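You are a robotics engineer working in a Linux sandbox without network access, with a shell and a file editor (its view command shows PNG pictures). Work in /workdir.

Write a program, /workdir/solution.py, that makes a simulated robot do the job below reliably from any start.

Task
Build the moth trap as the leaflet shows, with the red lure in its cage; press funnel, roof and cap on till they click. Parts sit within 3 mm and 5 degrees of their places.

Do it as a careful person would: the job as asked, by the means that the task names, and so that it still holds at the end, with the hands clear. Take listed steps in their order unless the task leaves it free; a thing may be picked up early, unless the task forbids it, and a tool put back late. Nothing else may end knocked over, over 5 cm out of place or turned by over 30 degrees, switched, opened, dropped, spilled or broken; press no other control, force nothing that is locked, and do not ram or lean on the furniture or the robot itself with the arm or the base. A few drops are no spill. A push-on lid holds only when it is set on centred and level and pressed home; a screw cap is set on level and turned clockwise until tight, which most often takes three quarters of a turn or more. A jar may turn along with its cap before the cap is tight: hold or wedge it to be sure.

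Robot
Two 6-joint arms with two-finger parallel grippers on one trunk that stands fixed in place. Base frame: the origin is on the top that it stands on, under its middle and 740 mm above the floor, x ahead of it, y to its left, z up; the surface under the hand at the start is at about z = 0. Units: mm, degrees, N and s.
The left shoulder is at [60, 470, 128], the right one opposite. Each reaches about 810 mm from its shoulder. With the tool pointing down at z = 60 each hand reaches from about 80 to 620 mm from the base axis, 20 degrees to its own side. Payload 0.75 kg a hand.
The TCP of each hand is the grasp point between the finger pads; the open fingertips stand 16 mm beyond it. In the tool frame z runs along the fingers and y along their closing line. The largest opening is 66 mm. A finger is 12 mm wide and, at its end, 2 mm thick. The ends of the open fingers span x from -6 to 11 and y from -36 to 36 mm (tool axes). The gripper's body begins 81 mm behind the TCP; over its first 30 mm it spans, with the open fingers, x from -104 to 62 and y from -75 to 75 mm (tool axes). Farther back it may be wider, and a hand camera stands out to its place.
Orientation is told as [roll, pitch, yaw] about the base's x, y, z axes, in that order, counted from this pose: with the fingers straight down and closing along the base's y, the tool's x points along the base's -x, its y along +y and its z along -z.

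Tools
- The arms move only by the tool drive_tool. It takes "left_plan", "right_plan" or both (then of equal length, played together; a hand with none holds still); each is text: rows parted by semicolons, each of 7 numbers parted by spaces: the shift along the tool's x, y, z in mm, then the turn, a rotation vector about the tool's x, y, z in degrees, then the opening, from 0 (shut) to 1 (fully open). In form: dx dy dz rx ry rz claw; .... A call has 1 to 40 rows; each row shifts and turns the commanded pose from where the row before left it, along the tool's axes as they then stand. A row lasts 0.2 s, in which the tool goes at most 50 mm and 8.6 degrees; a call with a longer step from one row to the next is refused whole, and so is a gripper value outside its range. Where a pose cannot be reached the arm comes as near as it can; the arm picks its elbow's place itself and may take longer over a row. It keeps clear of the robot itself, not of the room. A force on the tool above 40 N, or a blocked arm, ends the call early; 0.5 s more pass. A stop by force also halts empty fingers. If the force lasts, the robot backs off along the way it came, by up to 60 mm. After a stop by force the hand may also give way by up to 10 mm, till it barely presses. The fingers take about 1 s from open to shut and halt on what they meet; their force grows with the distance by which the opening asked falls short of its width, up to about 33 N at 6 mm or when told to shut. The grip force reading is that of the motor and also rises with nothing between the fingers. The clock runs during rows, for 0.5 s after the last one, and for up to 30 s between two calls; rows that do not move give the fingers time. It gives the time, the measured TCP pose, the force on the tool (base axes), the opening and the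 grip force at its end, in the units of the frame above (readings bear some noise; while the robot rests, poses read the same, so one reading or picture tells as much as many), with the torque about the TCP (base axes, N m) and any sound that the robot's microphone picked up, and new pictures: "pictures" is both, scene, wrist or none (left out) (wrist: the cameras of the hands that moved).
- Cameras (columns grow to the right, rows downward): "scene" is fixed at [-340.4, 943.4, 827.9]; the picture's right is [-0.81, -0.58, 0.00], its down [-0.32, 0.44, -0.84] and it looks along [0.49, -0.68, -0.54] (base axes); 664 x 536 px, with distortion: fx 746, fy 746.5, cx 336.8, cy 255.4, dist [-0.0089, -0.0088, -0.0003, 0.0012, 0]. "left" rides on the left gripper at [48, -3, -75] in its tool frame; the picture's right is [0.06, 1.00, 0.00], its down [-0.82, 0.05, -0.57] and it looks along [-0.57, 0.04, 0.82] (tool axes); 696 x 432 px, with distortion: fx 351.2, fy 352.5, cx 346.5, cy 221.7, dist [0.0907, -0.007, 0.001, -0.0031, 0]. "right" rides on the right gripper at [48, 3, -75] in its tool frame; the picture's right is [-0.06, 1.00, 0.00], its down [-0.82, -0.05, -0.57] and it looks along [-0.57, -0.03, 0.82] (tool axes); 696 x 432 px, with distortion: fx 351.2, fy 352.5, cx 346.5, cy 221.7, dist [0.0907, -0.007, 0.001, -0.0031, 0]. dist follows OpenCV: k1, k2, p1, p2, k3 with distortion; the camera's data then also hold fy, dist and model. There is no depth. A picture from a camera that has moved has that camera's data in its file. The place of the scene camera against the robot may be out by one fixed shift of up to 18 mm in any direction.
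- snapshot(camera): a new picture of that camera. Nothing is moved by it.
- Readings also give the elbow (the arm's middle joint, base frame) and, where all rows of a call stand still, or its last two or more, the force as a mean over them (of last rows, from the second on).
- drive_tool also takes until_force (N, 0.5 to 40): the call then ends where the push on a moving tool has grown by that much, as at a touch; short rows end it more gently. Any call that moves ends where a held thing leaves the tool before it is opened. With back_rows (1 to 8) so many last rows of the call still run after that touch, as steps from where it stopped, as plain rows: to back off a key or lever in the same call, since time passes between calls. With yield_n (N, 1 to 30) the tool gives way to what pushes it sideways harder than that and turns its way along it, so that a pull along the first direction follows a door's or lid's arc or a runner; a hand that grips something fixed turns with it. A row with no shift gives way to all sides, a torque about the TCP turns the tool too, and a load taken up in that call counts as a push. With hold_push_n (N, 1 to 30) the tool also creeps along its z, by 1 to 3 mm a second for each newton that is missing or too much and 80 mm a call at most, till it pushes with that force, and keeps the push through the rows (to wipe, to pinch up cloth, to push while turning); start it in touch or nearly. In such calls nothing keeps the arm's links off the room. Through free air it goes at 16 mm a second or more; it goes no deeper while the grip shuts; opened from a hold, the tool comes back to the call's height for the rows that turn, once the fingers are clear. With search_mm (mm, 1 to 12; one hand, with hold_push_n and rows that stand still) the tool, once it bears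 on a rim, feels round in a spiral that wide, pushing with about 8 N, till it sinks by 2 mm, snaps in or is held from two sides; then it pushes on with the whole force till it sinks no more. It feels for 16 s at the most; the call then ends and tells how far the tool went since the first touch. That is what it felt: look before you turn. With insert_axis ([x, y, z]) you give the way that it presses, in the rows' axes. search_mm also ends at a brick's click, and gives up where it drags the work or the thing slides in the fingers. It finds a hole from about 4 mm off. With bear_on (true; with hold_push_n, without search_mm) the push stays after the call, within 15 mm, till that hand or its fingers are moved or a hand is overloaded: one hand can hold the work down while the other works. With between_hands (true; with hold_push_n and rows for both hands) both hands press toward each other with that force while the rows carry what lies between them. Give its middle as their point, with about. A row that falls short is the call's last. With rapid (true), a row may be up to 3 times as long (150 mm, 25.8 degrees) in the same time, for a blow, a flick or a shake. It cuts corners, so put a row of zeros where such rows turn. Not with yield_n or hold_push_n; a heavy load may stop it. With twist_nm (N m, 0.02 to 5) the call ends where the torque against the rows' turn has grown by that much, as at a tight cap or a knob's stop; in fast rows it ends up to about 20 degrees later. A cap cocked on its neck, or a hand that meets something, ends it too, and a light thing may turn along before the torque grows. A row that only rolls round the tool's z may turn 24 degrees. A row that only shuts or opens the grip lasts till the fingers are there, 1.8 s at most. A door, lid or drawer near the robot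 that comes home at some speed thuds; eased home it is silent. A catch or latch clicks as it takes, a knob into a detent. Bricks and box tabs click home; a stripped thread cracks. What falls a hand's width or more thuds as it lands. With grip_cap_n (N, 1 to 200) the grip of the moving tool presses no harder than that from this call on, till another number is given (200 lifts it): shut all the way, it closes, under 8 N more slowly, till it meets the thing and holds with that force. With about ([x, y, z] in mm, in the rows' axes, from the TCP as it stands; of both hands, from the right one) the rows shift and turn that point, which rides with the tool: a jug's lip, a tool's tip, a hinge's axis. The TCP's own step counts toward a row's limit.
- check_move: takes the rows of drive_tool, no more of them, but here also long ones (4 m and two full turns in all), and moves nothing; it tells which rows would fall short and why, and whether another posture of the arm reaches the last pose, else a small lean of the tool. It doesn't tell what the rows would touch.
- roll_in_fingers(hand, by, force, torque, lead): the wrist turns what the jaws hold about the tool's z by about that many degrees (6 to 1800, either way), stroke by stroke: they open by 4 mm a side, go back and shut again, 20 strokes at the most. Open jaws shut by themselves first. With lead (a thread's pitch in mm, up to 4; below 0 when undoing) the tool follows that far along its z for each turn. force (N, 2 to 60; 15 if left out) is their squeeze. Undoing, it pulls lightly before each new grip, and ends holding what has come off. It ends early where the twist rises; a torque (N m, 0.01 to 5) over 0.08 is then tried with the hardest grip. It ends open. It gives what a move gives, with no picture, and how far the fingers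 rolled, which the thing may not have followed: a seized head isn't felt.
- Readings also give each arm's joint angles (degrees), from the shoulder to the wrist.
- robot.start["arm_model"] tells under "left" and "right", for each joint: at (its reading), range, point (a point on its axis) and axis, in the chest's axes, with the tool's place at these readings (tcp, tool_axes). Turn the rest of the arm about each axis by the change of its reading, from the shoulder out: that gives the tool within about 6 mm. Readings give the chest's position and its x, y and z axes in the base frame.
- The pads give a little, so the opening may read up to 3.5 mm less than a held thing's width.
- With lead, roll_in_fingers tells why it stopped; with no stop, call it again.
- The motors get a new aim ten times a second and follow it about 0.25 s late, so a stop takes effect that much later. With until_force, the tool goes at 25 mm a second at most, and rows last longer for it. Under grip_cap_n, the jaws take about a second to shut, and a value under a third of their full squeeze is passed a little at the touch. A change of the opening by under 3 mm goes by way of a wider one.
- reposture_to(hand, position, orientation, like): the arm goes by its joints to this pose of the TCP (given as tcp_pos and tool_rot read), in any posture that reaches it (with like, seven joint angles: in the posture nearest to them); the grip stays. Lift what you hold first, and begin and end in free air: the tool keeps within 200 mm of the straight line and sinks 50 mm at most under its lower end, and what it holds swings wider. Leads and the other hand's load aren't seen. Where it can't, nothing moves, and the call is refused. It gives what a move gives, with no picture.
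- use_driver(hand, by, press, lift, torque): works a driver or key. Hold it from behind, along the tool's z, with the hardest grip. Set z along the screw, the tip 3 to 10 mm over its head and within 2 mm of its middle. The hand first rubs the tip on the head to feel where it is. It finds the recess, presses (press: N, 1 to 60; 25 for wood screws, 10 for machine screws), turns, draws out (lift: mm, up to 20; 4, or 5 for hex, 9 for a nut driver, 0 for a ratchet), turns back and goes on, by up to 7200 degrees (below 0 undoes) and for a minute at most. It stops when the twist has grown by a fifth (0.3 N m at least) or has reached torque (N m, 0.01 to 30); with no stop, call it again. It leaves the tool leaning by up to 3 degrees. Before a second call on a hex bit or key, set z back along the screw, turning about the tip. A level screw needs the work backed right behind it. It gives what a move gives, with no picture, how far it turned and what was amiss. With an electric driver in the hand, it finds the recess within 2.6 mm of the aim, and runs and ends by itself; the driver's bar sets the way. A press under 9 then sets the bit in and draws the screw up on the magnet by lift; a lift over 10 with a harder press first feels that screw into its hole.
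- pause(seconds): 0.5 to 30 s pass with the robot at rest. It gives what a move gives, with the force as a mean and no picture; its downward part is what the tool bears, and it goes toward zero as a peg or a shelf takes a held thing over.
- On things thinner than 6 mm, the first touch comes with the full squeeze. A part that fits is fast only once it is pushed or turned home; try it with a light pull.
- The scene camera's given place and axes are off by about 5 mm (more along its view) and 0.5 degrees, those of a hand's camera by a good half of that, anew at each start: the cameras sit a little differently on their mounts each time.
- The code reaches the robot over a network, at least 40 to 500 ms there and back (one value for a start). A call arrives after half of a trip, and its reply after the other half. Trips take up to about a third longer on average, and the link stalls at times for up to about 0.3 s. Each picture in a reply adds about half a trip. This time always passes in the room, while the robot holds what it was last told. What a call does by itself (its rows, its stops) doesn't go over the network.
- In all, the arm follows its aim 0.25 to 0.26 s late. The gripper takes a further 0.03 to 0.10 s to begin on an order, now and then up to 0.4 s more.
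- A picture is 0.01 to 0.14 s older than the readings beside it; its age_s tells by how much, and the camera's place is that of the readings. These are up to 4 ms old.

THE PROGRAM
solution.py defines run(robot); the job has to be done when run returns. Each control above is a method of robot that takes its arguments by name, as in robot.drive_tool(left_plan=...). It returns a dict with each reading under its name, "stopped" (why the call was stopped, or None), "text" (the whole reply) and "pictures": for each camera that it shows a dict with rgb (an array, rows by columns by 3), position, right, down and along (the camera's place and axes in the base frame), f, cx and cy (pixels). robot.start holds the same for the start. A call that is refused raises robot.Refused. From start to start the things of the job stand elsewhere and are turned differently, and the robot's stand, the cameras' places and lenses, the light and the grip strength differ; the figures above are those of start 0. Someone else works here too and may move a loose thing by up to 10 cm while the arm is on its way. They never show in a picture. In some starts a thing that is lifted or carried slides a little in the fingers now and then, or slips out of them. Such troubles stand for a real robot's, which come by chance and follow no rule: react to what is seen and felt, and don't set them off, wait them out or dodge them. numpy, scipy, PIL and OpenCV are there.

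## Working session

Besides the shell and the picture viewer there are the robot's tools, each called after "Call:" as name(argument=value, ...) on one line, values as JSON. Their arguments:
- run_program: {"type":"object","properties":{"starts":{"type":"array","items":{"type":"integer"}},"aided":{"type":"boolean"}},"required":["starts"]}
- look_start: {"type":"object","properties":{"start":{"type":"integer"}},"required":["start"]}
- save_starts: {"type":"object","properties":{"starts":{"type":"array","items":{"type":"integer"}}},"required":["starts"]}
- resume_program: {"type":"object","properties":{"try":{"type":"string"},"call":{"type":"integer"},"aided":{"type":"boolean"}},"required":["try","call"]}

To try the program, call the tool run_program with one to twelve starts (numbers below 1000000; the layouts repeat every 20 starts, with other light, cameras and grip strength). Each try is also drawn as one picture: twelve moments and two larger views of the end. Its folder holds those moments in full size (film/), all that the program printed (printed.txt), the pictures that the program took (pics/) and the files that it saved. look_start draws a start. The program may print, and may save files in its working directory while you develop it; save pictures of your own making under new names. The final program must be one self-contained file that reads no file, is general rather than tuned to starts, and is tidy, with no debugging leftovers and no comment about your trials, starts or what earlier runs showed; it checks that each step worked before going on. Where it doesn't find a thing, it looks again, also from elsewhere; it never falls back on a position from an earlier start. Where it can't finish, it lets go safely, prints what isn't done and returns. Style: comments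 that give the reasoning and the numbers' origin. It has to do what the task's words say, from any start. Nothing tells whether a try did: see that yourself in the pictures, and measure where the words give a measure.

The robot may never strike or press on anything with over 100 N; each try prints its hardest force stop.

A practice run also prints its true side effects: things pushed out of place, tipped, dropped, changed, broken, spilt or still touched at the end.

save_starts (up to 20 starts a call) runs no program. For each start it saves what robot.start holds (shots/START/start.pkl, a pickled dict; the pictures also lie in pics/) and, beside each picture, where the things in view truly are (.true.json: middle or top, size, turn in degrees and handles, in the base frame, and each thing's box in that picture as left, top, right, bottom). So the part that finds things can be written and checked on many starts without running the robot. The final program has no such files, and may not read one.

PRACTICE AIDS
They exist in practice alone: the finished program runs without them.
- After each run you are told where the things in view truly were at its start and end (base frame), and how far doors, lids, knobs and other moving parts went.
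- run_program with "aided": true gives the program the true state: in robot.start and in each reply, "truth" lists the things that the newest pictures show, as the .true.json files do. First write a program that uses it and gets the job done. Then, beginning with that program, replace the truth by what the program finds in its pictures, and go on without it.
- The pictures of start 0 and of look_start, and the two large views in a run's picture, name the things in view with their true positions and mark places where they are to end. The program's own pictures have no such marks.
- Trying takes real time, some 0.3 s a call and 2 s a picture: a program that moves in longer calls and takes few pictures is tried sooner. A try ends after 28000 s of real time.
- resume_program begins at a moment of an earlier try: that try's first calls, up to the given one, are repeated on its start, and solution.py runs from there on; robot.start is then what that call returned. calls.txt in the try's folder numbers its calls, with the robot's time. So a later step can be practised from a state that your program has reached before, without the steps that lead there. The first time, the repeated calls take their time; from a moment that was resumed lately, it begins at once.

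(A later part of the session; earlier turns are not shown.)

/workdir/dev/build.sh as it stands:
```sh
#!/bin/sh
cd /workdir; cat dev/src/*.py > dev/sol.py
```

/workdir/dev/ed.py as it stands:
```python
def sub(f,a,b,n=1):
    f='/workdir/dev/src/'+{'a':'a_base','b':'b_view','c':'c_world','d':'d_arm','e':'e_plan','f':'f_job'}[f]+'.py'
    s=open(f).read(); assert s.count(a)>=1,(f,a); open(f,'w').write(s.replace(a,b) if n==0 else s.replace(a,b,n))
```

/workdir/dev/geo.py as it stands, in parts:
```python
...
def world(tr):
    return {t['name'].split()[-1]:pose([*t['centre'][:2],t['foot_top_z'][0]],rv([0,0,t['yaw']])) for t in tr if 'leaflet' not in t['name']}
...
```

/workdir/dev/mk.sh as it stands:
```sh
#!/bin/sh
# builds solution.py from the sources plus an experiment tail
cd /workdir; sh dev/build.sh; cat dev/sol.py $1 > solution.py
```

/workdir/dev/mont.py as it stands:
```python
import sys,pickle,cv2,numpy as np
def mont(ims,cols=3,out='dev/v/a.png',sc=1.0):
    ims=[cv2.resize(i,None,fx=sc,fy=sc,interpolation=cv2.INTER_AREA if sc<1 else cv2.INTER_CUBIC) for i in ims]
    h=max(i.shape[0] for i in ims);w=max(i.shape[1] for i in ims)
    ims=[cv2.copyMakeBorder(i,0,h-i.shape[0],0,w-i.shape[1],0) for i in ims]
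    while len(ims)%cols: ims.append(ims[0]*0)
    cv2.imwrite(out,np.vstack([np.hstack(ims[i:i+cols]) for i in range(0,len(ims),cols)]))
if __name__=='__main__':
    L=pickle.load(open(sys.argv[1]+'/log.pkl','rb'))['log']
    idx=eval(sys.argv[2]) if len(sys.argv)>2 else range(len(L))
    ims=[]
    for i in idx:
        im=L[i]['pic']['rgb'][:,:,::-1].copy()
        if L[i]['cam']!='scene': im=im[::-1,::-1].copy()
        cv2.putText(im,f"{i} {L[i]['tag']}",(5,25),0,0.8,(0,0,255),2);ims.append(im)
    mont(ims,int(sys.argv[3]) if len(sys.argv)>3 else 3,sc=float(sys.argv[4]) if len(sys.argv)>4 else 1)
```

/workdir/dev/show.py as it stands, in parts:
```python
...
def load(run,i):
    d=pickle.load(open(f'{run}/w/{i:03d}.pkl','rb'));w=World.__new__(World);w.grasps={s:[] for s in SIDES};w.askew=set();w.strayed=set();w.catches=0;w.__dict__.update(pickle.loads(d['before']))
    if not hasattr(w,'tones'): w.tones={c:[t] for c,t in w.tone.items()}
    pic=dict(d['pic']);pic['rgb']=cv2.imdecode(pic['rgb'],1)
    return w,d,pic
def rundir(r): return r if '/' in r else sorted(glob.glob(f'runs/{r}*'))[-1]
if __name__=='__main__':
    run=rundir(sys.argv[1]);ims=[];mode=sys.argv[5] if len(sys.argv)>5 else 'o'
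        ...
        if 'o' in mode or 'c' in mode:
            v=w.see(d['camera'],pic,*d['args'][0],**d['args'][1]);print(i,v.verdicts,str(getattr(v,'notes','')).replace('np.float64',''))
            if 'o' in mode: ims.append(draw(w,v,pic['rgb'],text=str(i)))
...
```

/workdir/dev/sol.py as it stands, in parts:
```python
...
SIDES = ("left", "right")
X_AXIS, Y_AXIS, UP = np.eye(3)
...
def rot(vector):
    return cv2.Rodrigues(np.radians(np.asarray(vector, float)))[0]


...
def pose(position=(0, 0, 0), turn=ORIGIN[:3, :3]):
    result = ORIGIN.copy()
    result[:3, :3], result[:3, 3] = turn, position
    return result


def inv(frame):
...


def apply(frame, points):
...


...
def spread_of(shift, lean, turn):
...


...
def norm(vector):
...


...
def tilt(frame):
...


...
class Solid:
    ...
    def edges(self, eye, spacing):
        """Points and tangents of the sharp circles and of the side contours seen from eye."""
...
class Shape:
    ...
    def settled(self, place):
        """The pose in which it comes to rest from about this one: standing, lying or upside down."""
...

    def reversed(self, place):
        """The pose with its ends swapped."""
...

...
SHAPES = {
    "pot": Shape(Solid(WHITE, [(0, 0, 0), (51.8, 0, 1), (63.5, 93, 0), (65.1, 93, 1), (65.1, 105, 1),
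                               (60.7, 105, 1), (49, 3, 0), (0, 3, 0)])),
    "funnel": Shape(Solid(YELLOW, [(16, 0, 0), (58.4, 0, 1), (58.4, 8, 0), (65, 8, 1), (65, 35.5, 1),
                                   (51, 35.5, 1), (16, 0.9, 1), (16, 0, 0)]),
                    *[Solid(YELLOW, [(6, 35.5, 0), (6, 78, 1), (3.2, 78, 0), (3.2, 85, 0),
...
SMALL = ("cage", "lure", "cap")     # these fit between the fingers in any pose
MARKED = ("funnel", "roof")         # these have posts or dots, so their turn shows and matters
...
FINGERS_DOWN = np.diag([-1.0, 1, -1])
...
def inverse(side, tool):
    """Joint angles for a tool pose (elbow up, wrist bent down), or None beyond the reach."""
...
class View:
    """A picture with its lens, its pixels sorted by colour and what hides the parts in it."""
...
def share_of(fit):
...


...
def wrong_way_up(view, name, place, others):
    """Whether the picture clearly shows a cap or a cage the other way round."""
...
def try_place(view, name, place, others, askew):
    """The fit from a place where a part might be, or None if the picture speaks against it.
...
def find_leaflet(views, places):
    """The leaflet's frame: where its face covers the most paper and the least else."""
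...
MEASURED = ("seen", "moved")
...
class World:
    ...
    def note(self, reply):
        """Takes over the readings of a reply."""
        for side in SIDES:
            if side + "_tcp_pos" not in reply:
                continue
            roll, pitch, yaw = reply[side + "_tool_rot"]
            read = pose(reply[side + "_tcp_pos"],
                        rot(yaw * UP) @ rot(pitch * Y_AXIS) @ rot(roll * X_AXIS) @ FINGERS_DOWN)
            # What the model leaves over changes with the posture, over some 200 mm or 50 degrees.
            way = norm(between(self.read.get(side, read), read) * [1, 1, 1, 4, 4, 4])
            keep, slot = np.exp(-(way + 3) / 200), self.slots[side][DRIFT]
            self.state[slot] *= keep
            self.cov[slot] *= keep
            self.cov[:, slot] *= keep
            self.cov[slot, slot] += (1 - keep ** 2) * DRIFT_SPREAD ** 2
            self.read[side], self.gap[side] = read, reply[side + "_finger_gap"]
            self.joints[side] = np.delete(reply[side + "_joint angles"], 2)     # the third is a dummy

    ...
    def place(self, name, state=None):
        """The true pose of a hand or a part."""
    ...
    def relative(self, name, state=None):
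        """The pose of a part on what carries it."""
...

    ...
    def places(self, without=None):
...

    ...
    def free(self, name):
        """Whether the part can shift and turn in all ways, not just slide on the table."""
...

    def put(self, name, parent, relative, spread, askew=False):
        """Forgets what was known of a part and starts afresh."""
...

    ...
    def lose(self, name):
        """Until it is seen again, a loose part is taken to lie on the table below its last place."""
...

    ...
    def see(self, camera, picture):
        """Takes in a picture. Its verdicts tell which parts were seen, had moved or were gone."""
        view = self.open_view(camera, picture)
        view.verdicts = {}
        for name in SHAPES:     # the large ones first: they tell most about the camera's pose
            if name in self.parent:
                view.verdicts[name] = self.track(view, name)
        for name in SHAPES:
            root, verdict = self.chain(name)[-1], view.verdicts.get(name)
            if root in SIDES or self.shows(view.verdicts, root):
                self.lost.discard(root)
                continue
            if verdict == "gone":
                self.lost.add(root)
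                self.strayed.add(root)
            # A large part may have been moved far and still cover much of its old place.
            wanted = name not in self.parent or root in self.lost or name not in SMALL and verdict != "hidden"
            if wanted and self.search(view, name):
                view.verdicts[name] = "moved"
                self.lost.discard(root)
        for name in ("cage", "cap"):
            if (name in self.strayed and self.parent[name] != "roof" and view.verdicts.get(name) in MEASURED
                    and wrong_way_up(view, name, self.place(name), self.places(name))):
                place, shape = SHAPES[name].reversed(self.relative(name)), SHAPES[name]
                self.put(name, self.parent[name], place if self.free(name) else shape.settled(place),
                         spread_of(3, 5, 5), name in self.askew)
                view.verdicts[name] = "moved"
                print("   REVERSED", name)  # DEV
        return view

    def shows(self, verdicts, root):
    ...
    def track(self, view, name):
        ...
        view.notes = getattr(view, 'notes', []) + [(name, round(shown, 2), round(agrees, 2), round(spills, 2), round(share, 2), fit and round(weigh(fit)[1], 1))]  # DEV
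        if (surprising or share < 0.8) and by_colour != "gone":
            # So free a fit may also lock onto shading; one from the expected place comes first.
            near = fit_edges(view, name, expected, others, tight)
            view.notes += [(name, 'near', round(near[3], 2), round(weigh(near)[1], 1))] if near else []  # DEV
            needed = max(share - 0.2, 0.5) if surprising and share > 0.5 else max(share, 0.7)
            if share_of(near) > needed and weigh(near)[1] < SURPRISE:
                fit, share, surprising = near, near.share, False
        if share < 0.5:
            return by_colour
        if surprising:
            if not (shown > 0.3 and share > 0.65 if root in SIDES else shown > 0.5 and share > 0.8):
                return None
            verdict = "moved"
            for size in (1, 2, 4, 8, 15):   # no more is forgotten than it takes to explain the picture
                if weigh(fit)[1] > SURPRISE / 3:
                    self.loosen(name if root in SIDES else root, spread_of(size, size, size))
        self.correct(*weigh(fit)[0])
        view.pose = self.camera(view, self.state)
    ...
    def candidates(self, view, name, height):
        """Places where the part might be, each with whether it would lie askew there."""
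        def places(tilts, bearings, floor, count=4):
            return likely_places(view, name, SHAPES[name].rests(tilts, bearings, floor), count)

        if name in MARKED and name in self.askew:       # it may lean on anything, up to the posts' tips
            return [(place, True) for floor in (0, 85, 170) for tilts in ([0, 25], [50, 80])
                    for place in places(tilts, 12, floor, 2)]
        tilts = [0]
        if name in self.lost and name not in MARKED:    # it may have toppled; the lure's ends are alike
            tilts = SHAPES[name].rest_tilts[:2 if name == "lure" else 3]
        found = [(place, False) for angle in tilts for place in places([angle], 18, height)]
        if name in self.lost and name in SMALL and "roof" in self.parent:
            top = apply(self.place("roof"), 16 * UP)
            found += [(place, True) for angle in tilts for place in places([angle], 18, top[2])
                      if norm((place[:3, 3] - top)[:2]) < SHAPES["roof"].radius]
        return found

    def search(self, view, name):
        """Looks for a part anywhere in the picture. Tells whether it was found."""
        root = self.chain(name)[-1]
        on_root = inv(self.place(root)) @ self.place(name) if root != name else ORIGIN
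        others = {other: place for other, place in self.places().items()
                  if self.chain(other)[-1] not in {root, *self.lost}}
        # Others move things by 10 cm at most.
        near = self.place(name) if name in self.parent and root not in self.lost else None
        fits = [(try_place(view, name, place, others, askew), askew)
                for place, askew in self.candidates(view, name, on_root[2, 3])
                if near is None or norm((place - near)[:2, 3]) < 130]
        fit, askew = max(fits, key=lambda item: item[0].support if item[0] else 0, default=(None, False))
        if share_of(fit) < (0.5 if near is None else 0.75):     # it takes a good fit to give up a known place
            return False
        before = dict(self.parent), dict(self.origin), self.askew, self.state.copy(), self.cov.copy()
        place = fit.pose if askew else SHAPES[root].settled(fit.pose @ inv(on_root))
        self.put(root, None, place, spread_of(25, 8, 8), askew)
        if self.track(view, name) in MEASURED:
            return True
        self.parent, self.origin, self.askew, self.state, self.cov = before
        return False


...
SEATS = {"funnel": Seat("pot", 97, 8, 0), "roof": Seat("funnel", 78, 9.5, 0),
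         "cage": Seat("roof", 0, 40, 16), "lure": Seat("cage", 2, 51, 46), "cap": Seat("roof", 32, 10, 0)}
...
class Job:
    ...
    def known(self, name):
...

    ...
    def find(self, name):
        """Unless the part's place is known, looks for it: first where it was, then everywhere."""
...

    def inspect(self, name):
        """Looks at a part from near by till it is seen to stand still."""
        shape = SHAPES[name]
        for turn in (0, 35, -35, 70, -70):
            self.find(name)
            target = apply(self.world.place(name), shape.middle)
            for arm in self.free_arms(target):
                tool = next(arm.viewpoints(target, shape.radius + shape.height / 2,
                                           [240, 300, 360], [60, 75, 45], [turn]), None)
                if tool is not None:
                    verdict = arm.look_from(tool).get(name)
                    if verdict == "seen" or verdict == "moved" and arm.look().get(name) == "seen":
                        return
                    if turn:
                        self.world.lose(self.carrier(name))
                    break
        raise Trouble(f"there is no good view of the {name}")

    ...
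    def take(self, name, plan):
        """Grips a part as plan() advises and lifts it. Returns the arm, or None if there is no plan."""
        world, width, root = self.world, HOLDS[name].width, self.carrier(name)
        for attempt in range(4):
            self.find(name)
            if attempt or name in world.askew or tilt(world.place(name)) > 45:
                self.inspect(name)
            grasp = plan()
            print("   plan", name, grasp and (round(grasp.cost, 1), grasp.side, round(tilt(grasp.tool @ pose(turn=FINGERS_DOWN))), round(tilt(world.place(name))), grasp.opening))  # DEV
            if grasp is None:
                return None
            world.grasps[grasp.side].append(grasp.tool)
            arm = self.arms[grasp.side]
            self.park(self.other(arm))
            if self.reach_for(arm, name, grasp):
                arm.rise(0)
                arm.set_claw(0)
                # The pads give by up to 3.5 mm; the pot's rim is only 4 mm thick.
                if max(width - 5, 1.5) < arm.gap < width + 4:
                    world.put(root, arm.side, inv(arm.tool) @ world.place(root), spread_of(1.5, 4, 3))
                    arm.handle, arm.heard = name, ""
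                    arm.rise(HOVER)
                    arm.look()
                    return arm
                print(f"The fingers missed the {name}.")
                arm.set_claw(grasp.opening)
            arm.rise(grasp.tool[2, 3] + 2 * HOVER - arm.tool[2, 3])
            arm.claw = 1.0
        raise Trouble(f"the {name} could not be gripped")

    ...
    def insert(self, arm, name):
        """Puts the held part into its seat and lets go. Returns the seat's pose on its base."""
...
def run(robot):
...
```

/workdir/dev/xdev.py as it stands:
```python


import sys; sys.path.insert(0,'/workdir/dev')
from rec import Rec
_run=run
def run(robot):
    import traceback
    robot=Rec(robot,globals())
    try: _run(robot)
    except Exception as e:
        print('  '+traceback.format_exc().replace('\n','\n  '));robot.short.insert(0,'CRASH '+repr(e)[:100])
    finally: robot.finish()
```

View /workdir/dev/v/a.png

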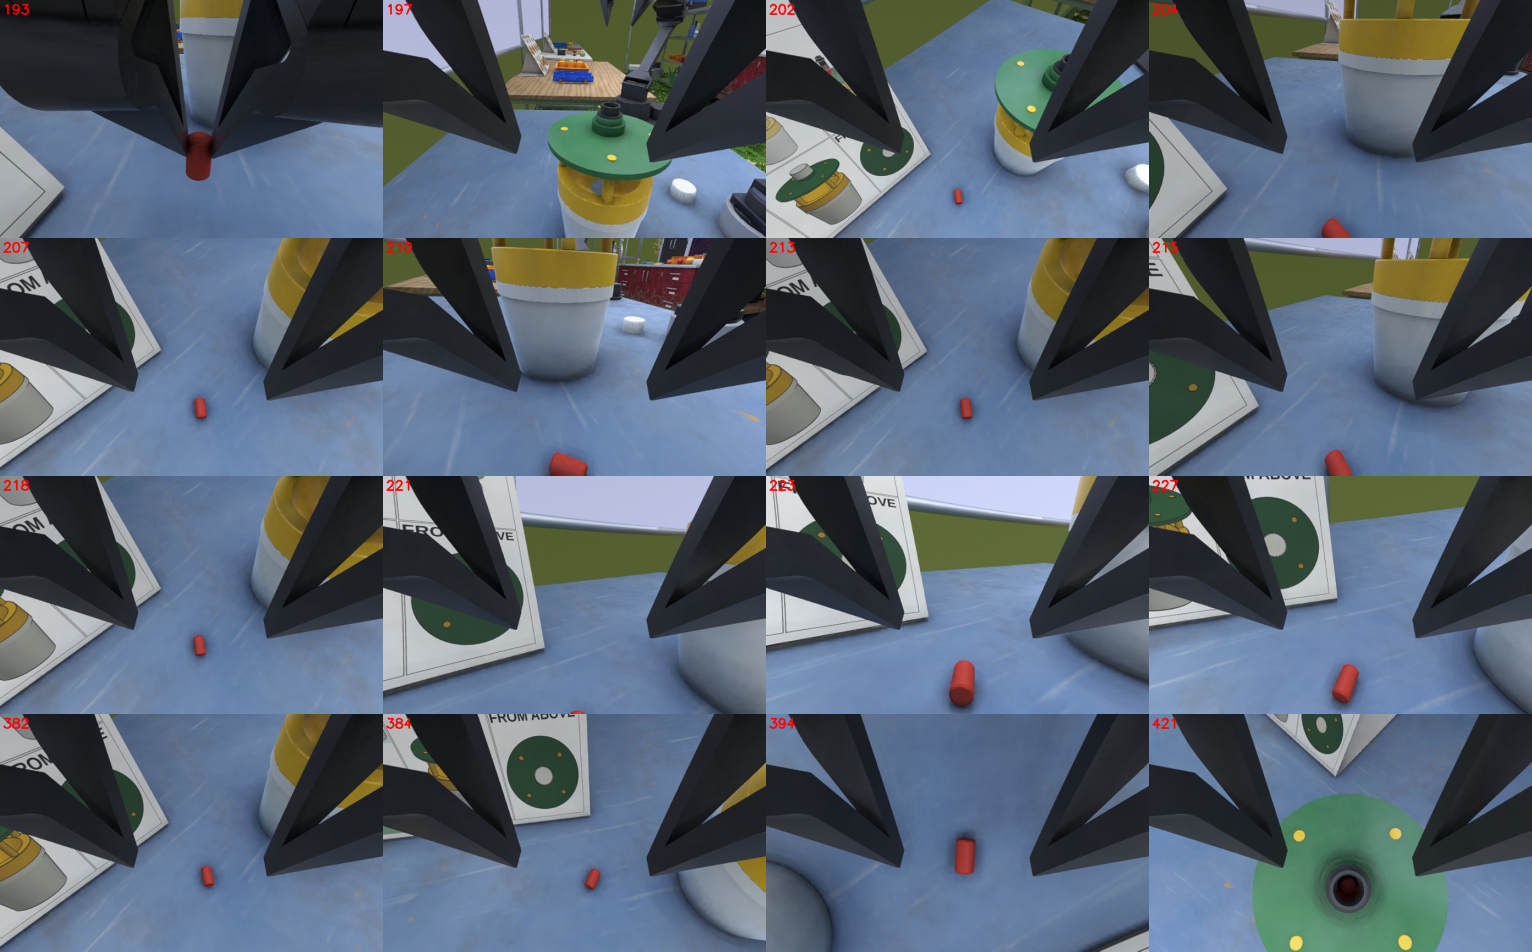

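```bash
cd /workdir; sh dev/mk.sh dev/xdev.py; cat dev/xdrop.py
```

```text
# practice only: lets every part fall once on its way to the trap, to exercise the recovery
import sys; sys.path.insert(0,'/workdir/dev')
from rec import Rec
_run=run
DROP={'funnel','roof','cage','lure','cap'}
_play=Arm.play
def play(self,aims):
    if self.held in DROP and len(aims)>9 and self.claw==0:
        name=self.held;DROP.discard(name)
        k=int(RNG.uniform(.35,1)*min(len(aims),38))
        batch=[self.aim,*aims[:k+1]];steps=[inv(a)@b for a,b in zip(batch,batch[1:])]
        op=min((self.gap+16)/66,1)
        plan="; ".join(" ".join(f"{v:.3f}" for v in [*s[:3,3],*rotvec(s[:3,:3]),0 if i<k-2 else op]) for i,s in enumerate(steps))
        self.reply=self.robot.drive_tool(**{self.side+'_plan':plan});self.world.note(self.reply);self.world.hear(self.reply);self.aim=self.world.read[self.side]
        print('DROP',name,k,len(aims),self.tool[:3,3].round(),'pot',self.world.place('pot')[:2,3].round())
        _play(self,[self.aim]*3)
        if self.gap>1.5: _play(self,[self.aim]*4)
        print('DROP failed');return _play(self,aims[k:])
    _play(self,aims)
Arm.play=play
def run(robot):
    import traceback
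    global RNG
    RNG=np.random.default_rng(int(abs(robot.start['left_tcp_pos'][0])*10)+int(robot.start['pictures']['scene']['rgb'].sum()))
    robot=Rec(robot,globals())
    try: _run(robot)
    except Exception as e:
        print('  '+traceback.format_exc().replace('\n','\n  '));robot.short.insert(0,'CRASH '+repr(e)[:100])
    finally:
        robot.short=[t for t in robot.short if 'slipped' not in t and 'DROP' not in t and ' None thud' not in t][-3:];robot.finish()
```

Call:
run_program(starts=[1025], aided=true)

```text
start 1025: the program ran to its end; ended at 664 s after 291 calls; force stops 0; side effects: none; picture: runs/068_start1025/film.png
truly, at the start (base frame, mm): trap pot middle [194.0, 127.0, 53.0], turned 70.0 degrees; lure cage middle [432.0, -29.0, 27.0], turned -79.0 degrees; moth lure middle [314.0, 143.0, 11.0], turned 113.0 degrees; trap funnel middle [259.0, 355.0, 44.0], turned 166.0 degrees; trap roof middle [321.0, -245.0, 20.0], turned 94.0 degrees; trap cap middle [73.0, -84.0, 13.0], turned 130.0 degrees; trap leaflet middle [513.0, 324.0, 133.0], turned -96.0 degrees
truly, at the end (base frame, mm): trap pot middle [251.0, 17.0, 53.0], turned 95.0 degrees; trap funnel middle [251.0, 17.0, 141.0], turned 134.0 degrees; trap roof middle [251.0, 17.0, 195.0], turned 134.0 degrees; trap cap middle [251.0, 17.0, 220.0], turned 81.0 degrees; trap leaflet middle [513.0, 324.0, 133.0], turned -96.0 degrees
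[c32] Trouble: the pot slipped out of the fingers.
[c122] Trouble: the cage slipped out of the fingers.
[c291] The trap is built.
```

```bash
cd /workdir; cat runs/067_start1025/pics/207_left.json; echo; cat runs/067_start1025/pics/200_scene.json; echo; cat dev/viz.py | head -40; ls shots | head -30 | tr '\n' ' '; grep -l DROP runs/*/log.txt | cut -d/ -f2 | cut -d_ -f1 | uniq -c
```

```text
{"position": [261.0, 201.4, 242.1], "right": [0.7311, 0.6814, -0.0347], "down": [0.6023, -0.6207, 0.5019], "along": [0.3205, -0.3879, -0.8642], "f": 351.2, "cx": 346.5, "cy": 221.7, "fy": 352.5, "dist": [0.0907, -0.007, 0.001, -0.0031, 0], "model": "radial", "age_s": 0.051}
{"position": [53.3, 701.0, 866.3], "right": [-0.9433, -0.3318, 0.0], "down": [-0.2527, 0.7183, -0.6482], "along": [0.2151, -0.6115, -0.7614], "f": 622.2, "cx": 336.8, "cy": 255.4, "fy": 622.6, "dist": [-0.0089, -0.0088, -0.0003, 0.0012, 0], "model": "radial", "age_s": 0.105}
from sol import *
from mont import mont
import pickle
np.set_printoptions(precision=2,suppress=True,linewidth=170)
PAL=np.array([[160,90,40],[255,255,255],[0,220,255],[0,200,0],[0,0,255],[0,0,0],[200,0,200]],np.uint8)
def draw(w,v,rgb,sc=1,cls=False,text=''):
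    im=(PAL[v.colours] if cls else rgb[:,:,::-1]).copy()
    m=np.isfinite(v.clutter);im[m]=(im[m]*.7+np.array([0,40,70])).astype(np.uint8)
    im=cv2.resize(im,None,fx=sc,fy=sc,interpolation=cv2.INTER_CUBIC)
    for n,p in w.places().items():
        e=visible_edges(v,n,p,w.places(n))
        if e is None: continue
        col={'seen':(255,0,255),'moved':(255,255,0)}.get(v.verdicts.get(n),(0,0,255))
        for u in v.project(apply(p,e[0])): cv2.circle(im,tuple(np.round(((u+.5)*sc-.5)*16).astype(int)),14,col,-1,cv2.LINE_AA,4)
    if v.camera!='scene': im=im[::-1,::-1].copy()
    cv2.putText(im,text,(5,22),0,.7,(0,0,255),2)
    return im
def tname(t): return t['name'].split()[-1]
0 1 10 11 12 13 14 15 16 17 18 19 2 3 300 301 302 303 304 305 306 307 308 309 310 311 312 313 314 315       2 035
      2 037
      4 050
```

```bash
cd /workdir; cat > dev/t44.py <<'EOF'
# offline replay of an unaided try's pictures
from show import *
import json,os
from scipy.spatial.transform import Rotation as Rr
R='runs/067_start1025/pics/'
def pic(n,cam=None):
    f=glob.glob(R+f'{n:03d}_{cam or "*"}.png')[0];p=json.load(open(f[:-3]+'json'));p['rgb']=cv2.imread(f)[:,:,::-1].copy();return f.split('_')[-1][:-4],p
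s5=pickle.load(open('shots/5/start.pkl','rb'));w=World(s5)
def note(w,side,p):
    t=View(side,p).given@inv(w.given_mount[side]);j=inverse(side,t)
    w.note({side+'_tcp_pos':t[:3,3],side+'_tool_rot':Rr.from_matrix(t[:3,:3]@FINGERS_DOWN).as_euler('xyz',degrees=True),side+'_finger_gap':66,side+'_joint angles':np.insert(j,2,0)})
def see(w,n,cam=None):
    cam,p=pic(n,cam)
    if cam in SIDES: note(w,cam,p)
    return w.see(cam,p),p
def base():
    if os.path.exists('dev/v/1025.pkl'): w.__dict__.update(pickle.load(open('dev/v/1025.pkl','rb')));return w
    for s in SIDES: note(w,s,pic(0,s)[1])
    for c in ('scene',*SIDES): see(w,0,c)
    vs=[see(w,n)[0] for n in (5,8,11,14,16,19,22,25,26)]
    w.leaflet=find_leaflet(vs,w.places())
    for n in (29,31,34): see(w,n)
    w.put('pot',None,pose([262,2,0]),spread_of(4,1,1));w.put('funnel','pot',pose(97*UP,rot(128*UP)),spread_of(.2,.1,20))
    for n in ('roof','cage'): w.put(n,SEATS[n].base,pose(SEATS[n].height*UP),spread_of(.2,.1,.2))
    for n in (178,182,185,187): print(n,see(w,n)[0].verdicts)
    w.lose('lure');pickle.dump(w.__dict__,open('dev/v/1025.pkl','wb'));return w
if __name__=='__main__':
  base()
  for n in (197,200,202,204,207,210,213,215,218,221,223,227,230,233,235,238):
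    v,p=see(w,n);pl=w.place('lure')
    print(n,v.verdicts.get('lure'),apply(pl,SHAPES['lure'].middle).round(),round(tilt(pl)),str([x[1:] for x in getattr(v,'notes',[]) if x[0]=='lure']).replace('np.float64',''))
    w.lost.add('lure');o=w.places('lure')
    fs=[try_place(v,'lure',q,o,a) for q,a in w.candidates(v,'lure',0)];print('      ',[(round(tilt(f.pose)),round(float(f.share),2),int(f.support)) for f in fs if f])
    if v.verdicts.get('lure') in MEASURED or n>202: w.lost.discard('lure')
EOF
python dev/t44.py
```

```text
178 {'pot': 'hidden', 'funnel': 'hidden', 'roof': 'seen', 'cap': 'hidden', 'cage': 'seen', 'lure': 'hidden'}
182 {'pot': None, 'funnel': 'seen', 'roof': 'hidden', 'cap': 'hidden', 'cage': 'hidden', 'lure': 'seen'}
185 {'pot': 'there', 'funnel': 'seen', 'roof': 'hidden', 'cap': 'hidden', 'cage': 'hidden', 'lure': 'seen'}
187 {'pot': 'there', 'funnel': 'hidden', 'roof': 'hidden', 'cap': 'hidden', 'cage': 'hidden', 'lure': 'seen'}
197 hidden [315. 144.  11.] 0 []
       []
200 gone [315. 144.  11.] 0 [((0.8), (0.87), (0.03), 0, None), ((0.5), (1.0), (0.06), 0, None)]
       [(90, 0.8, 8)]
202 seen [298. 157.  11.] 0 [((1.0), (1.0), (0.24), (0.76), (2.9))]
       [(1, 0.81, 15), (1, 0.76, 11), (2, 0.75, 10), (90, 1.0, 27), (90, 1.0, 27), (90, 1.0, 27), (90, 1.0, 27)]
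204 None [298. 157.  11.] 0 [((0.39), (0.97), (0.11), (0.67), (88.7))]
       []
207 seen [298. 157.  11.] 0 [((1.0), (1.0), (0.24), (0.64), (60.5)), ('near', (0.63), (4.6))]
       [(2, 0.73, 17), (3, 0.7, 15), (90, 0.99, 38), (90, 0.99, 38), (90, 0.99, 38), (90, 0.99, 38)]
210 None [298. 157.  11.] 0 [((0.53), (0.97), (0.26), (0.53), (260.6))]
       [(90, 0.96, 24), (90, 0.96, 24)]
213 seen [298. 157.  11.] 0 [((1.0), (1.0), (0.29), (0.66), (3.6)), ('near', (0.66), (3.7))]
       [(2, 0.73, 13), (2, 0.72, 15), (2, 0.73, 13), (90, 0.99, 38), (90, 0.99, 38), (90, 1.0, 39), (90, 0.99, 38)]
215 None [298. 157.  11.] 0 [((0.6), (0.93), (0.11), (0.48), (45.9))]
       [(90, 1.0, 22), (90, 1.0, 22)]
218 seen [298. 157.  11.] 0 [((1.0), (1.0), (0.31), (0.71), (4.4)), ('near', (0.63), (1.9))]
       [(2, 0.71, 13), (2, 0.72, 14), (2, 0.74, 15), (90, 1.0, 39), (90, 1.0, 39), (90, 1.0, 39), (90, 1.0, 39)]
221 hidden [298. 157.  11.] 0 []
       []
223 seen [298. 157.  11.] 0 [((1.0), (0.84), (0.01), (0.7), (49.3)), ('near', (0.54), (26.5))]
       [(88, 1.0, 47), (92, 1.0, 47), (88, 1.0, 47), (92, 1.0, 48)]
227 None [298. 157.  11.] 0 [((1.0), (0.93), (0.22), (0.24), (11.5)), ('near', (0.3), (11.0))]
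       [(90, 0.93, 33), (90, 0.95, 35), (90, 0.95, 35), (90, 0.96, 37)]
230 seen [298. 157.  11.] 0 [((1.0), (1.0), (0.3), (0.62), (5.4)), ('near', (0.67), (3.1))]
       [(2, 0.71, 14), (2, 0.73, 16), (2, 0.73, 16), (90, 1.0, 39), (90, 1.0, 39), (90, 1.0, 39), (90, 1.0, 39)]
233 hidden [298. 157.  11.] 0 []
       []
235 None [298. 157.  11.] 0 [((0.59), (0.84), (0.17), (0.4), (87.0))]
       [(91, 0.91, 26), (89, 0.92, 28), (89, 0.93, 29), (91, 0.91, 26)]
238 seen [298. 157.  11.] 0 [((1.0), (1.0), (0.33), (0.51), (7.7)), ('near', (0.63), (2.7))]
       [(3, 0.71, 13), (3, 0.74, 15), (90, 0.99, 38), (90, 0.99, 38), (90, 0.99, 38), (90, 0.99, 38)]
```

```bash
cd /workdir; nproc; cat > dev/t45.py <<'EOF'
# standing against lying: best fit with the believed axis, best with another, and the truth
from show import *
from multiprocessing import Pool
import os
def one(run):
    out=[];n=len(glob.glob(run+'/w/*.pkl'))
    for i in range(n):
        try: d=pickle.load(open(f'{run}/w/{i:03d}.pkl','rb'));b=pickle.loads(d['before'])
        except Exception: continue
        names=[x for x in SMALL if x in b['parent'] and b['parent'][x] is None and (x in b.get('strayed',()) or (ALL and i%4==0))]
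        if not names: continue
        w,d,pic=load(run,i);v=w.see(d['camera'],pic)
        for name in names:
            if v.verdicts.get(name)=='hidden' or name in w.lost or name not in d['truth']: continue
            pl=w.place(name);o=w.places(name);w.lost.add(name)
            c=[(q,a) for q,a in w.candidates(v,name,0) if norm((q-pl)[:2,3])<130];w.lost.discard(name)
            own=try_place(v,name,pl,o,name in w.askew)
            fs=[f for f in [try_place(v,name,q,o,a) for q,a in c]+[own] if f]
            same=max([f for f in fs if abs(f.pose[:3,2]@pl[:3,2])>.8],key=lambda f:f.support,default=None)
            oth=max([f for f in fs if abs(f.pose[:3,2]@pl[:3,2])<=.8],key=lambda f:f.support,default=None)
            t=np.array(d['truth'][name]['centre']);m=apply(pl,SHAPES[name].middle)
            nt=[x for x in getattr(v,'notes',[]) if x[0]==name and x[1] not in('near','wide')]
            out.append((run[5:],i,d['camera'],name,v.verdicts.get(name),round(tilt(pl)),round(float(norm(m-t))),round(float(m[2]-t[2])),nt and float(nt[-1][4]),same and (round(float(same.share),2),int(same.support)),oth and (round(float(oth.share),2),int(oth.support),round(tilt(oth.pose)),round(norm(apply(oth.pose,SHAPES[name].middle)-t)))))
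    return out
ALL=len(sys.argv)>3
if __name__=='__main__':
    runs=[r for p in sys.argv[1].split(',') for r in sorted(glob.glob(f'runs/{p}*')) if os.path.isdir(r+'/w')]
    with Pool(os.cpu_count()) as p: res=sum(p.map(one,runs,1),[])
    pickle.dump(res,open(sys.argv[2],'wb'));print(len(runs),len(res))
    for r in res:
        if r[-1] and r[-1][0]>.75 and (not r[-2] or r[-1][1]>r[-2][1]): print(*r)
EOF
export OMP_NUM_THREADS=1 OPENBLAS_NUM_THREADS=1; time timeout 560 python dev/t45.py 050,053,06 dev/v/t45a.pkl
```

```text
2
71 364
050_start68 77 scene lure seen 0 11 4 0.65 (0.71, 6) (1.0, 19, 90, 5)
050_start68 79 scene lure seen 0 11 4 0.61 (0.71, 6) (1.0, 19, 90, 5)
050_start68 80 left lure None 0 12 4 0.0 None (1.0, 27, 90, 4)
050_start68 81 left lure None 0 12 4 0.0 None (0.99, 39, 91, 4)
050_start68 82 scene lure seen 0 11 4 0.65 (0.71, 6) (1.0, 19, 90, 5)
050_start69 8 left cage seen 0 1 -1 0.96 (0.96, 32) (0.97, 37, 84, 18)
053_start103 10 left cage seen 0 3 -1 0.92 None (0.9, 35, 85, 22)
065_start135 10 left cage seen 0 4 -1 0.83 None (0.97, 37, 83, 17)
065_start135 11 scene cage seen 0 4 -1 0.99 None (0.88, 25, 82, 19)
065_start141 55 scene lure seen 0 7 4 0.7 (0.65, 6) (1.0, 19, 90, 5)
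065_start141 56 left lure None 0 7 4 0.36 None (1.0, 44, 92, 5)
065_start141 57 left lure None 0 7 4 0.0 None (1.0, 39, 90, 5)
065_start141 58 left lure None 0 7 4 0.39 None (1.0, 32, 91, 5)
066_start139 10 left cage seen 0 5 -1 0.88 (0.88, 22) (0.9, 25, 83, 22)
068_start1025 10 left cage seen 0 3 -1 0.99 None (0.91, 26, 82, 21)
real	3m43.969s
user	6m55.034s
sys	0m3.461s
```

```bash
cd /workdir; export OMP_NUM_THREADS=1 OPENBLAS_NUM_THREADS=1; time timeout 570 python dev/t45.py 064,066 dev/v/t45b.pkl all | awk 'NR<2'; python - <<'EOF'
import pickle
for f in 'ab':
    res=pickle.load(open(f'dev/v/t45{f}.pkl','rb'));print(len(res),sum((r[8] or 0)<.8 for r in res))
    for r in res:
        own=r[8] or 0
        if r[-1] and own<.8 and r[-1][0]>max(own+.1,.8): print(*r)
EOF
```

```text
24 303
364 68
050_start68 77 scene lure seen 0 11 4 0.65 (0.71, 6) (1.0, 19, 90, 5)
050_start68 79 scene lure seen 0 11 4 0.61 (0.71, 6) (1.0, 19, 90, 5)
050_start68 80 left lure None 0 12 4 0.0 None (1.0, 27, 90, 4)
050_start68 81 left lure None 0 12 4 0.0 None (0.99, 39, 91, 4)
050_start68 82 scene lure seen 0 11 4 0.65 (0.71, 6) (1.0, 19, 90, 5)
065_start141 55 scene lure seen 0 7 4 0.7 (0.65, 6) (1.0, 19, 90, 5)
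065_start141 56 left lure None 0 7 4 0.36 None (1.0, 44, 92, 5)
065_start141 57 left lure None 0 7 4 0.0 None (1.0, 39, 90, 5)
065_start141 58 left lure None 0 7 4 0.39 None (1.0, 32, 91, 5)
303 37
real	2m3.368s
user	3m59.470s
sys	0m0.767s
```

```bash
cd /workdir/dev; python - <<'EOF'
from ed import sub
sub('c','''        view.verdicts = {}
''','''        view.verdicts, view.shares = {}, dict.fromkeys(SHAPES, 0)
''')
sub('c','''        for name in ("cage", "cap"):
            if (name in self.strayed and self.parent[name] != "roof" and view.verdicts.get(name) in MEASURED
                    and wrong_way_up(view, name, self.place(name), self.places(name))):
                place, shape = SHAPES[name].reversed(self.relative(name)), SHAPES[name]
                self.put(name, self.parent[name], place if self.free(name) else shape.settled(place),
                         spread_of(3, 5, 5), name in self.askew)
                view.verdicts[name] = "moved"
                print("   REVERSED", name)  # DEV
        return view
''','''        for name in SMALL:
            if name in self.strayed - self.lost and view.verdicts.get(name) != "hidden":
                self.reconsider(view, name)
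        return view

    def reconsider(self, view, name):
        """A small part that has fallen looks much the same standing, lying along the line of sight or
        with its ends swapped. The pose that fits far better takes over."""
        needed, shape = max(view.shares[name] + 0.2, 0.9), SHAPES[name]
        if self.parent[name] is None and needed <= 1 and self.search(view, name, needed):
            view.verdicts[name] = "moved"
            print("   TOPPLED", name, tilt(self.place(name)))  # DEV
        if (name != "lure" and self.parent[name] != "roof" and view.verdicts.get(name) in MEASURED
                and wrong_way_up(view, name, self.place(name), self.places(name))):
            place = shape.reversed(self.relative(name))
            self.put(name, self.parent[name], place if self.free(name) else shape.settled(place),
                     spread_of(3, 5, 5), name in self.askew)
            view.verdicts[name] = "moved"
            print("   REVERSED", name)  # DEV
''')
sub('c','''            # A large part may have been moved far and still cover much of its old place.
            wanted = name not in self.parent or root in self.lost or name not in SMALL and verdict != "hidden"
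            if wanted and self.search(view, name):
''','''            # A large part may have been moved far and still cover much of its old place; but it takes
            # a good fit to give that up.
            missed = name not in self.parent or root in self.lost
            if (missed or name not in SMALL and verdict != "hidden") and self.search(view, name, 0.5 if missed else 0.75):
''')
sub('c','''        if share < 0.5:
            return by_colour
''','''        view.shares[name] = share
        if share < 0.5:
            return by_colour
''')
sub('c','''        tilts = [0]
        if name in self.lost and name not in MARKED:    # it may have toppled; the lure's ends are alike
''','''        tilts, fallen = [0], name in (self.strayed if name in SMALL else self.lost)
        if fallen and name not in MARKED:               # it may have toppled; the lure's ends are alike
''')
sub('c','''        if name in self.lost and name in SMALL and "roof" in self.parent:''','''        if fallen and name in SMALL and "roof" in self.parent:''')
sub('c','''    def search(self, view, name):
        """Looks for a part anywhere in the picture. Tells whether it was found."""''','''    def search(self, view, name, needed):
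        """Looks for a part anywhere in the picture. Tells whether it was found, with that share of its edges."""''')
sub('c','''        # Others move things by 10 cm at most.
        near = self.place(name) if name in self.parent and root not in self.lost else None
        fits = [(try_place(view, name, place, others, askew), askew)
                for place, askew in self.candidates(view, name, on_root[2, 3])
                if near is None or norm((place - near)[:2, 3]) < 130]
''','''        # Others move things by 10 cm at most. Of a known small part only the lie is in question.
        near = self.place(name) if name in self.parent and root not in self.lost else None
        fits = [(try_place(view, name, place, others, askew), askew)
                for place, askew in self.candidates(view, name, on_root[2, 3])
                if near is None or norm((place - near)[:2, 3]) < 130
                and (name not in SMALL or abs(place[:3, 2] @ near[:3, 2]) < 0.8)]
''')
sub('c','''        if share_of(fit) < (0.5 if near is None else 0.75):     # it takes a good fit to give up a known place
''','''        if share_of(fit) < needed:
''')
sub('f','''    def inspect(self, name):
        """Looks at a part from near by till it is seen to stand still."""''','''    def inspect(self, name, aside=0):
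        """Looks at a part from near by, so many degrees aside, till it is seen to stand still."""''')
sub('f','''[240, 300, 360], [60, 75, 45], [turn]), None)''','''[240, 300, 360], [60, 75, 45], [aside + turn]), None)''')
sub('f','''        for attempt in range(4):
            self.find(name)
            if attempt or name in world.askew or tilt(world.place(name)) > 45:
                self.inspect(name)
''','''        for attempt, aside in enumerate((0, 0, 35, -35)):   # the same view would repeat a mistake
            self.find(name)
            if attempt or name in world.askew or tilt(world.place(name)) > 45:
                self.inspect(name, aside)
''')
EOF
cd /workdir; awk 'length>120 && !/# DEV/' dev/src/*.py; grep -n "lost.add" dev/src/*.py
```

```text
            if (missed or name not in SMALL and verdict != "hidden") and self.search(view, name, 0.5 if missed else 0.75):
dev/src/c_world.py:162:        self.lost.add(name)
dev/src/c_world.py:222:                self.lost.add(root)
dev/src/f_job.py:294:            world.lost.add("pot")
```

```bash
cd /workdir/dev; python - <<'EOF'
from ed import sub
sub('c','''            missed = name not in self.parent or root in self.lost
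            if (missed or name not in SMALL and verdict != "hidden") and self.search(view, name, 0.5 if missed else 0.75):
''','''            missed = name not in self.parent or root in self.lost
            wanted = missed or name not in SMALL and verdict != "hidden"
            if wanted and self.search(view, name, 0.5 if missed else 0.75):
''')
sub('c','''        tilts, fallen = [0], name in (self.strayed if name in SMALL else self.lost)
''','''        tilts, fallen = [0], name in self.lost or name in SMALL and name in self.strayed and not self.parent[name]
''')
EOF
cd /workdir; sh dev/mk.sh dev/xdev.py; cat > dev/t46.py <<'EOF'
from t44 import *
import time
base()
for n in (197,200,202,204,207,210,213,215,218,221,223,227,230,233,235,238):
    t=time.time();v,p=see(w,n);pl=w.place('lure')
    print(n,v.verdicts.get('lure'),apply(pl,SHAPES['lure'].middle).round(),round(tilt(pl)),round(v.shares['lure'],2),round(time.time()-t,1))
EOF
python dev/t46.py; sed -n '/def see/,/def shows/p;/def candidates/,$p' dev/src/c_world.py
```

```text
197 hidden [315. 144.  11.] 0 0 0.4
200 gone [315. 144.  11.] 0 0 0.5
   TOPPLED lure 89.99999594886572
202 moved [302. 154.   6.] 90 1.0 0.5
204 seen [302. 154.   6.] 90 1.0 0.3
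207 seen [302. 154.   6.] 90 0.99 0.1
210 seen [301. 154.   6.] 90 0.96 0.3
213 seen [301. 154.   6.] 90 0.99 0.1
215 seen [301. 154.   6.] 90 1.0 0.3
218 seen [301. 154.   6.] 90 1.0 0.1
221 hidden [301. 154.   6.] 90 0 0.2
223 seen [301. 154.   6.] 90 0.99 0.2
227 seen [301. 154.   6.] 90 0.95 0.2
230 seen [301. 154.   6.] 90 1.0 0.1
233 hidden [301. 154.   6.] 90 0 0.3
235 seen [301. 154.   6.] 90 0.93 0.3
238 seen [301. 154.   6.] 90 0.99 0.1
    def see(self, camera, picture):
        """Takes in a picture. Its verdicts tell which parts were seen, had moved or were gone."""
        view = self.open_view(camera, picture)
        view.verdicts, view.shares = {}, dict.fromkeys(SHAPES, 0)
        for name in SHAPES:     # the large ones first: they tell most about the camera's pose
            if name in self.parent:
                view.verdicts[name] = self.track(view, name)
        for name in SHAPES:
            root, verdict = self.chain(name)[-1], view.verdicts.get(name)
            if root in SIDES or self.shows(view.verdicts, root):
                self.lost.discard(root)
                continue
            if verdict == "gone":
                self.lost.add(root)
                self.strayed.add(root)
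            # A large part may have been moved far and still cover much of its old place; but it takes
            # a good fit to give that up.
            missed = name not in self.parent or root in self.lost
            wanted = missed or name not in SMALL and verdict != "hidden"
            if wanted and self.search(view, name, 0.5 if missed else 0.75):
                view.verdicts[name] = "moved"
                self.lost.discard(root)
        for name in SMALL:
            if name in self.strayed - self.lost and view.verdicts.get(name) != "hidden":
                self.reconsider(view, name)
        return view

    def reconsider(self, view, name):
        """A small part that has fallen looks much the same standing, lying along the line of sight or
        with its ends swapped. The pose that fits far better takes over."""
        needed, shape = max(view.shares[name] + 0.2, 0.9), SHAPES[name]
        if self.parent[name] is None and needed <= 1 and self.search(view, name, needed):
            view.verdicts[name] = "moved"
            print("   TOPPLED", name, tilt(self.place(name)))  # DEV
        if (name != "lure" and self.parent[name] != "roof" and view.verdicts.get(name) in MEASURED
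                and wrong_way_up(view, name, self.place(name), self.places(name))):
            place = shape.reversed(self.relative(name))
            self.put(name, self.parent[name], place if self.free(name) else shape.settled(place),
                     spread_of(3, 5, 5), name in self.askew)
            view.verdicts[name] = "moved"
            print("   REVERSED", name)  # DEV

    def shows(self, verdicts, root):
    def candidates(self, view, name, height):
        """Places where the part might be, each with whether it would lie askew there."""
        def places(tilts, bearings, floor, count=4):
            return likely_places(view, name, SHAPES[name].rests(tilts, bearings, floor), count)

        if name in MARKED and name in self.askew:       # it may lean on anything, up to the posts' tips
            return [(place, True) for floor in (0, 85, 170) for tilts in ([0, 25], [50, 80])
                    for place in places(tilts, 12, floor, 2)]
        tilts, fallen = [0], name in self.lost or name in SMALL and name in self.strayed and not self.parent[name]
        if fallen and name not in MARKED:               # it may have toppled; the lure's ends are alike
            tilts = SHAPES[name].rest_tilts[:2 if name == "lure" else 3]
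        found = [(place, False) for angle in tilts for place in places([angle], 18, height)]
        if fallen and name in SMALL and "roof" in self.parent:
            top = apply(self.place("roof"), 16 * UP)
            found += [(place, True) for angle in tilts for place in places([angle], 18, top[2])
                      if norm((place[:3, 3] - top)[:2]) < SHAPES["roof"].radius]
        return found

    def search(self, view, name, needed):
        """Looks for a part anywhere in the picture. Tells whether it was found, with that share of its edges."""
        root = self.chain(name)[-1]
        on_root = inv(self.place(root)) @ self.place(name) if root != name else ORIGIN
        others = {other: place for other, place in self.places().items()
                  if self.chain(other)[-1] not in {root, *self.lost}}
        # Others move things by 10 cm at most. Of a known small part only the lie is in question.
        near = self.place(name) if name in self.parent and root not in self.lost else None
        fits = [(try_place(view, name, place, others, askew), askew)
                for place, askew in self.candidates(view, name, on_root[2, 3])
                if near is None or norm((place - near)[:2, 3]) < 130
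                and (name not in SMALL or abs(place[:3, 2] @ near[:3, 2]) < 0.8)]
        fit, askew = max(fits, key=lambda item: item[0].support if item[0] else 0, default=(None, False))
        if share_of(fit) < needed:
            return False
        before = dict(self.parent), dict(self.origin), self.askew, self.state.copy(), self.cov.copy()
        place = fit.pose if askew else SHAPES[root].settled(fit.pose @ inv(on_root))
        self.put(root, None, place, spread_of(25, 8, 8), askew)
        if self.track(view, name) in MEASURED:
            return True
        self.parent, self.origin, self.askew, self.state, self.cov = before
        return False
```

```bash
cd /workdir/dev; python - <<'EOF'
from ed import sub
sub('c','''        # Others move things by 10 cm at most. Of a known small part only the lie is in question.
        near = self.place(name) if name in self.parent and root not in self.lost else None
        fits = [(try_place(view, name, place, others, askew), askew)
                for place, askew in self.candidates(view, name, on_root[2, 3])
                if near is None or norm((place - near)[:2, 3]) < 130
                and (name not in SMALL or abs(place[:3, 2] @ near[:3, 2]) < 0.8)]
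''','''        known = self.place(name) if name in self.parent and root not in self.lost else None

        def in_question(place):
            """Others move things by 10 cm at most. Of a small part it is only asked how it lies."""
            away, turned = norm((place - known)[:2, 3]), abs(place[:3, 2] @ known[:3, 2]) < 0.8
            return away < 60 and turned if name in SMALL else away < 130

        fits = [(try_place(view, name, place, others, askew), askew)
                for place, askew in self.candidates(view, name, on_root[2, 3]) if known is None or in_question(place)]
''')
EOF
cd /workdir; sed "s/^DROP=.*/DROP={'cage','lure','cap'}/" dev/xdrop.py > dev/xdrop3.py; sh dev/mk.sh dev/xdrop3.py; python dev/t46.py | head -6; awk 'length>120 && !/# DEV/' dev/src/*.py
```

```text
197 hidden [315. 144.  11.] 0 0 0.4
200 gone [315. 144.  11.] 0 0 0.5
   TOPPLED lure 89.99999594886572
202 moved [302. 154.   6.] 90 1.0 0.5
204 seen [302. 154.   6.] 90 1.0 0.3
207 seen [302. 154.   6.] 90 0.99 0.1
```

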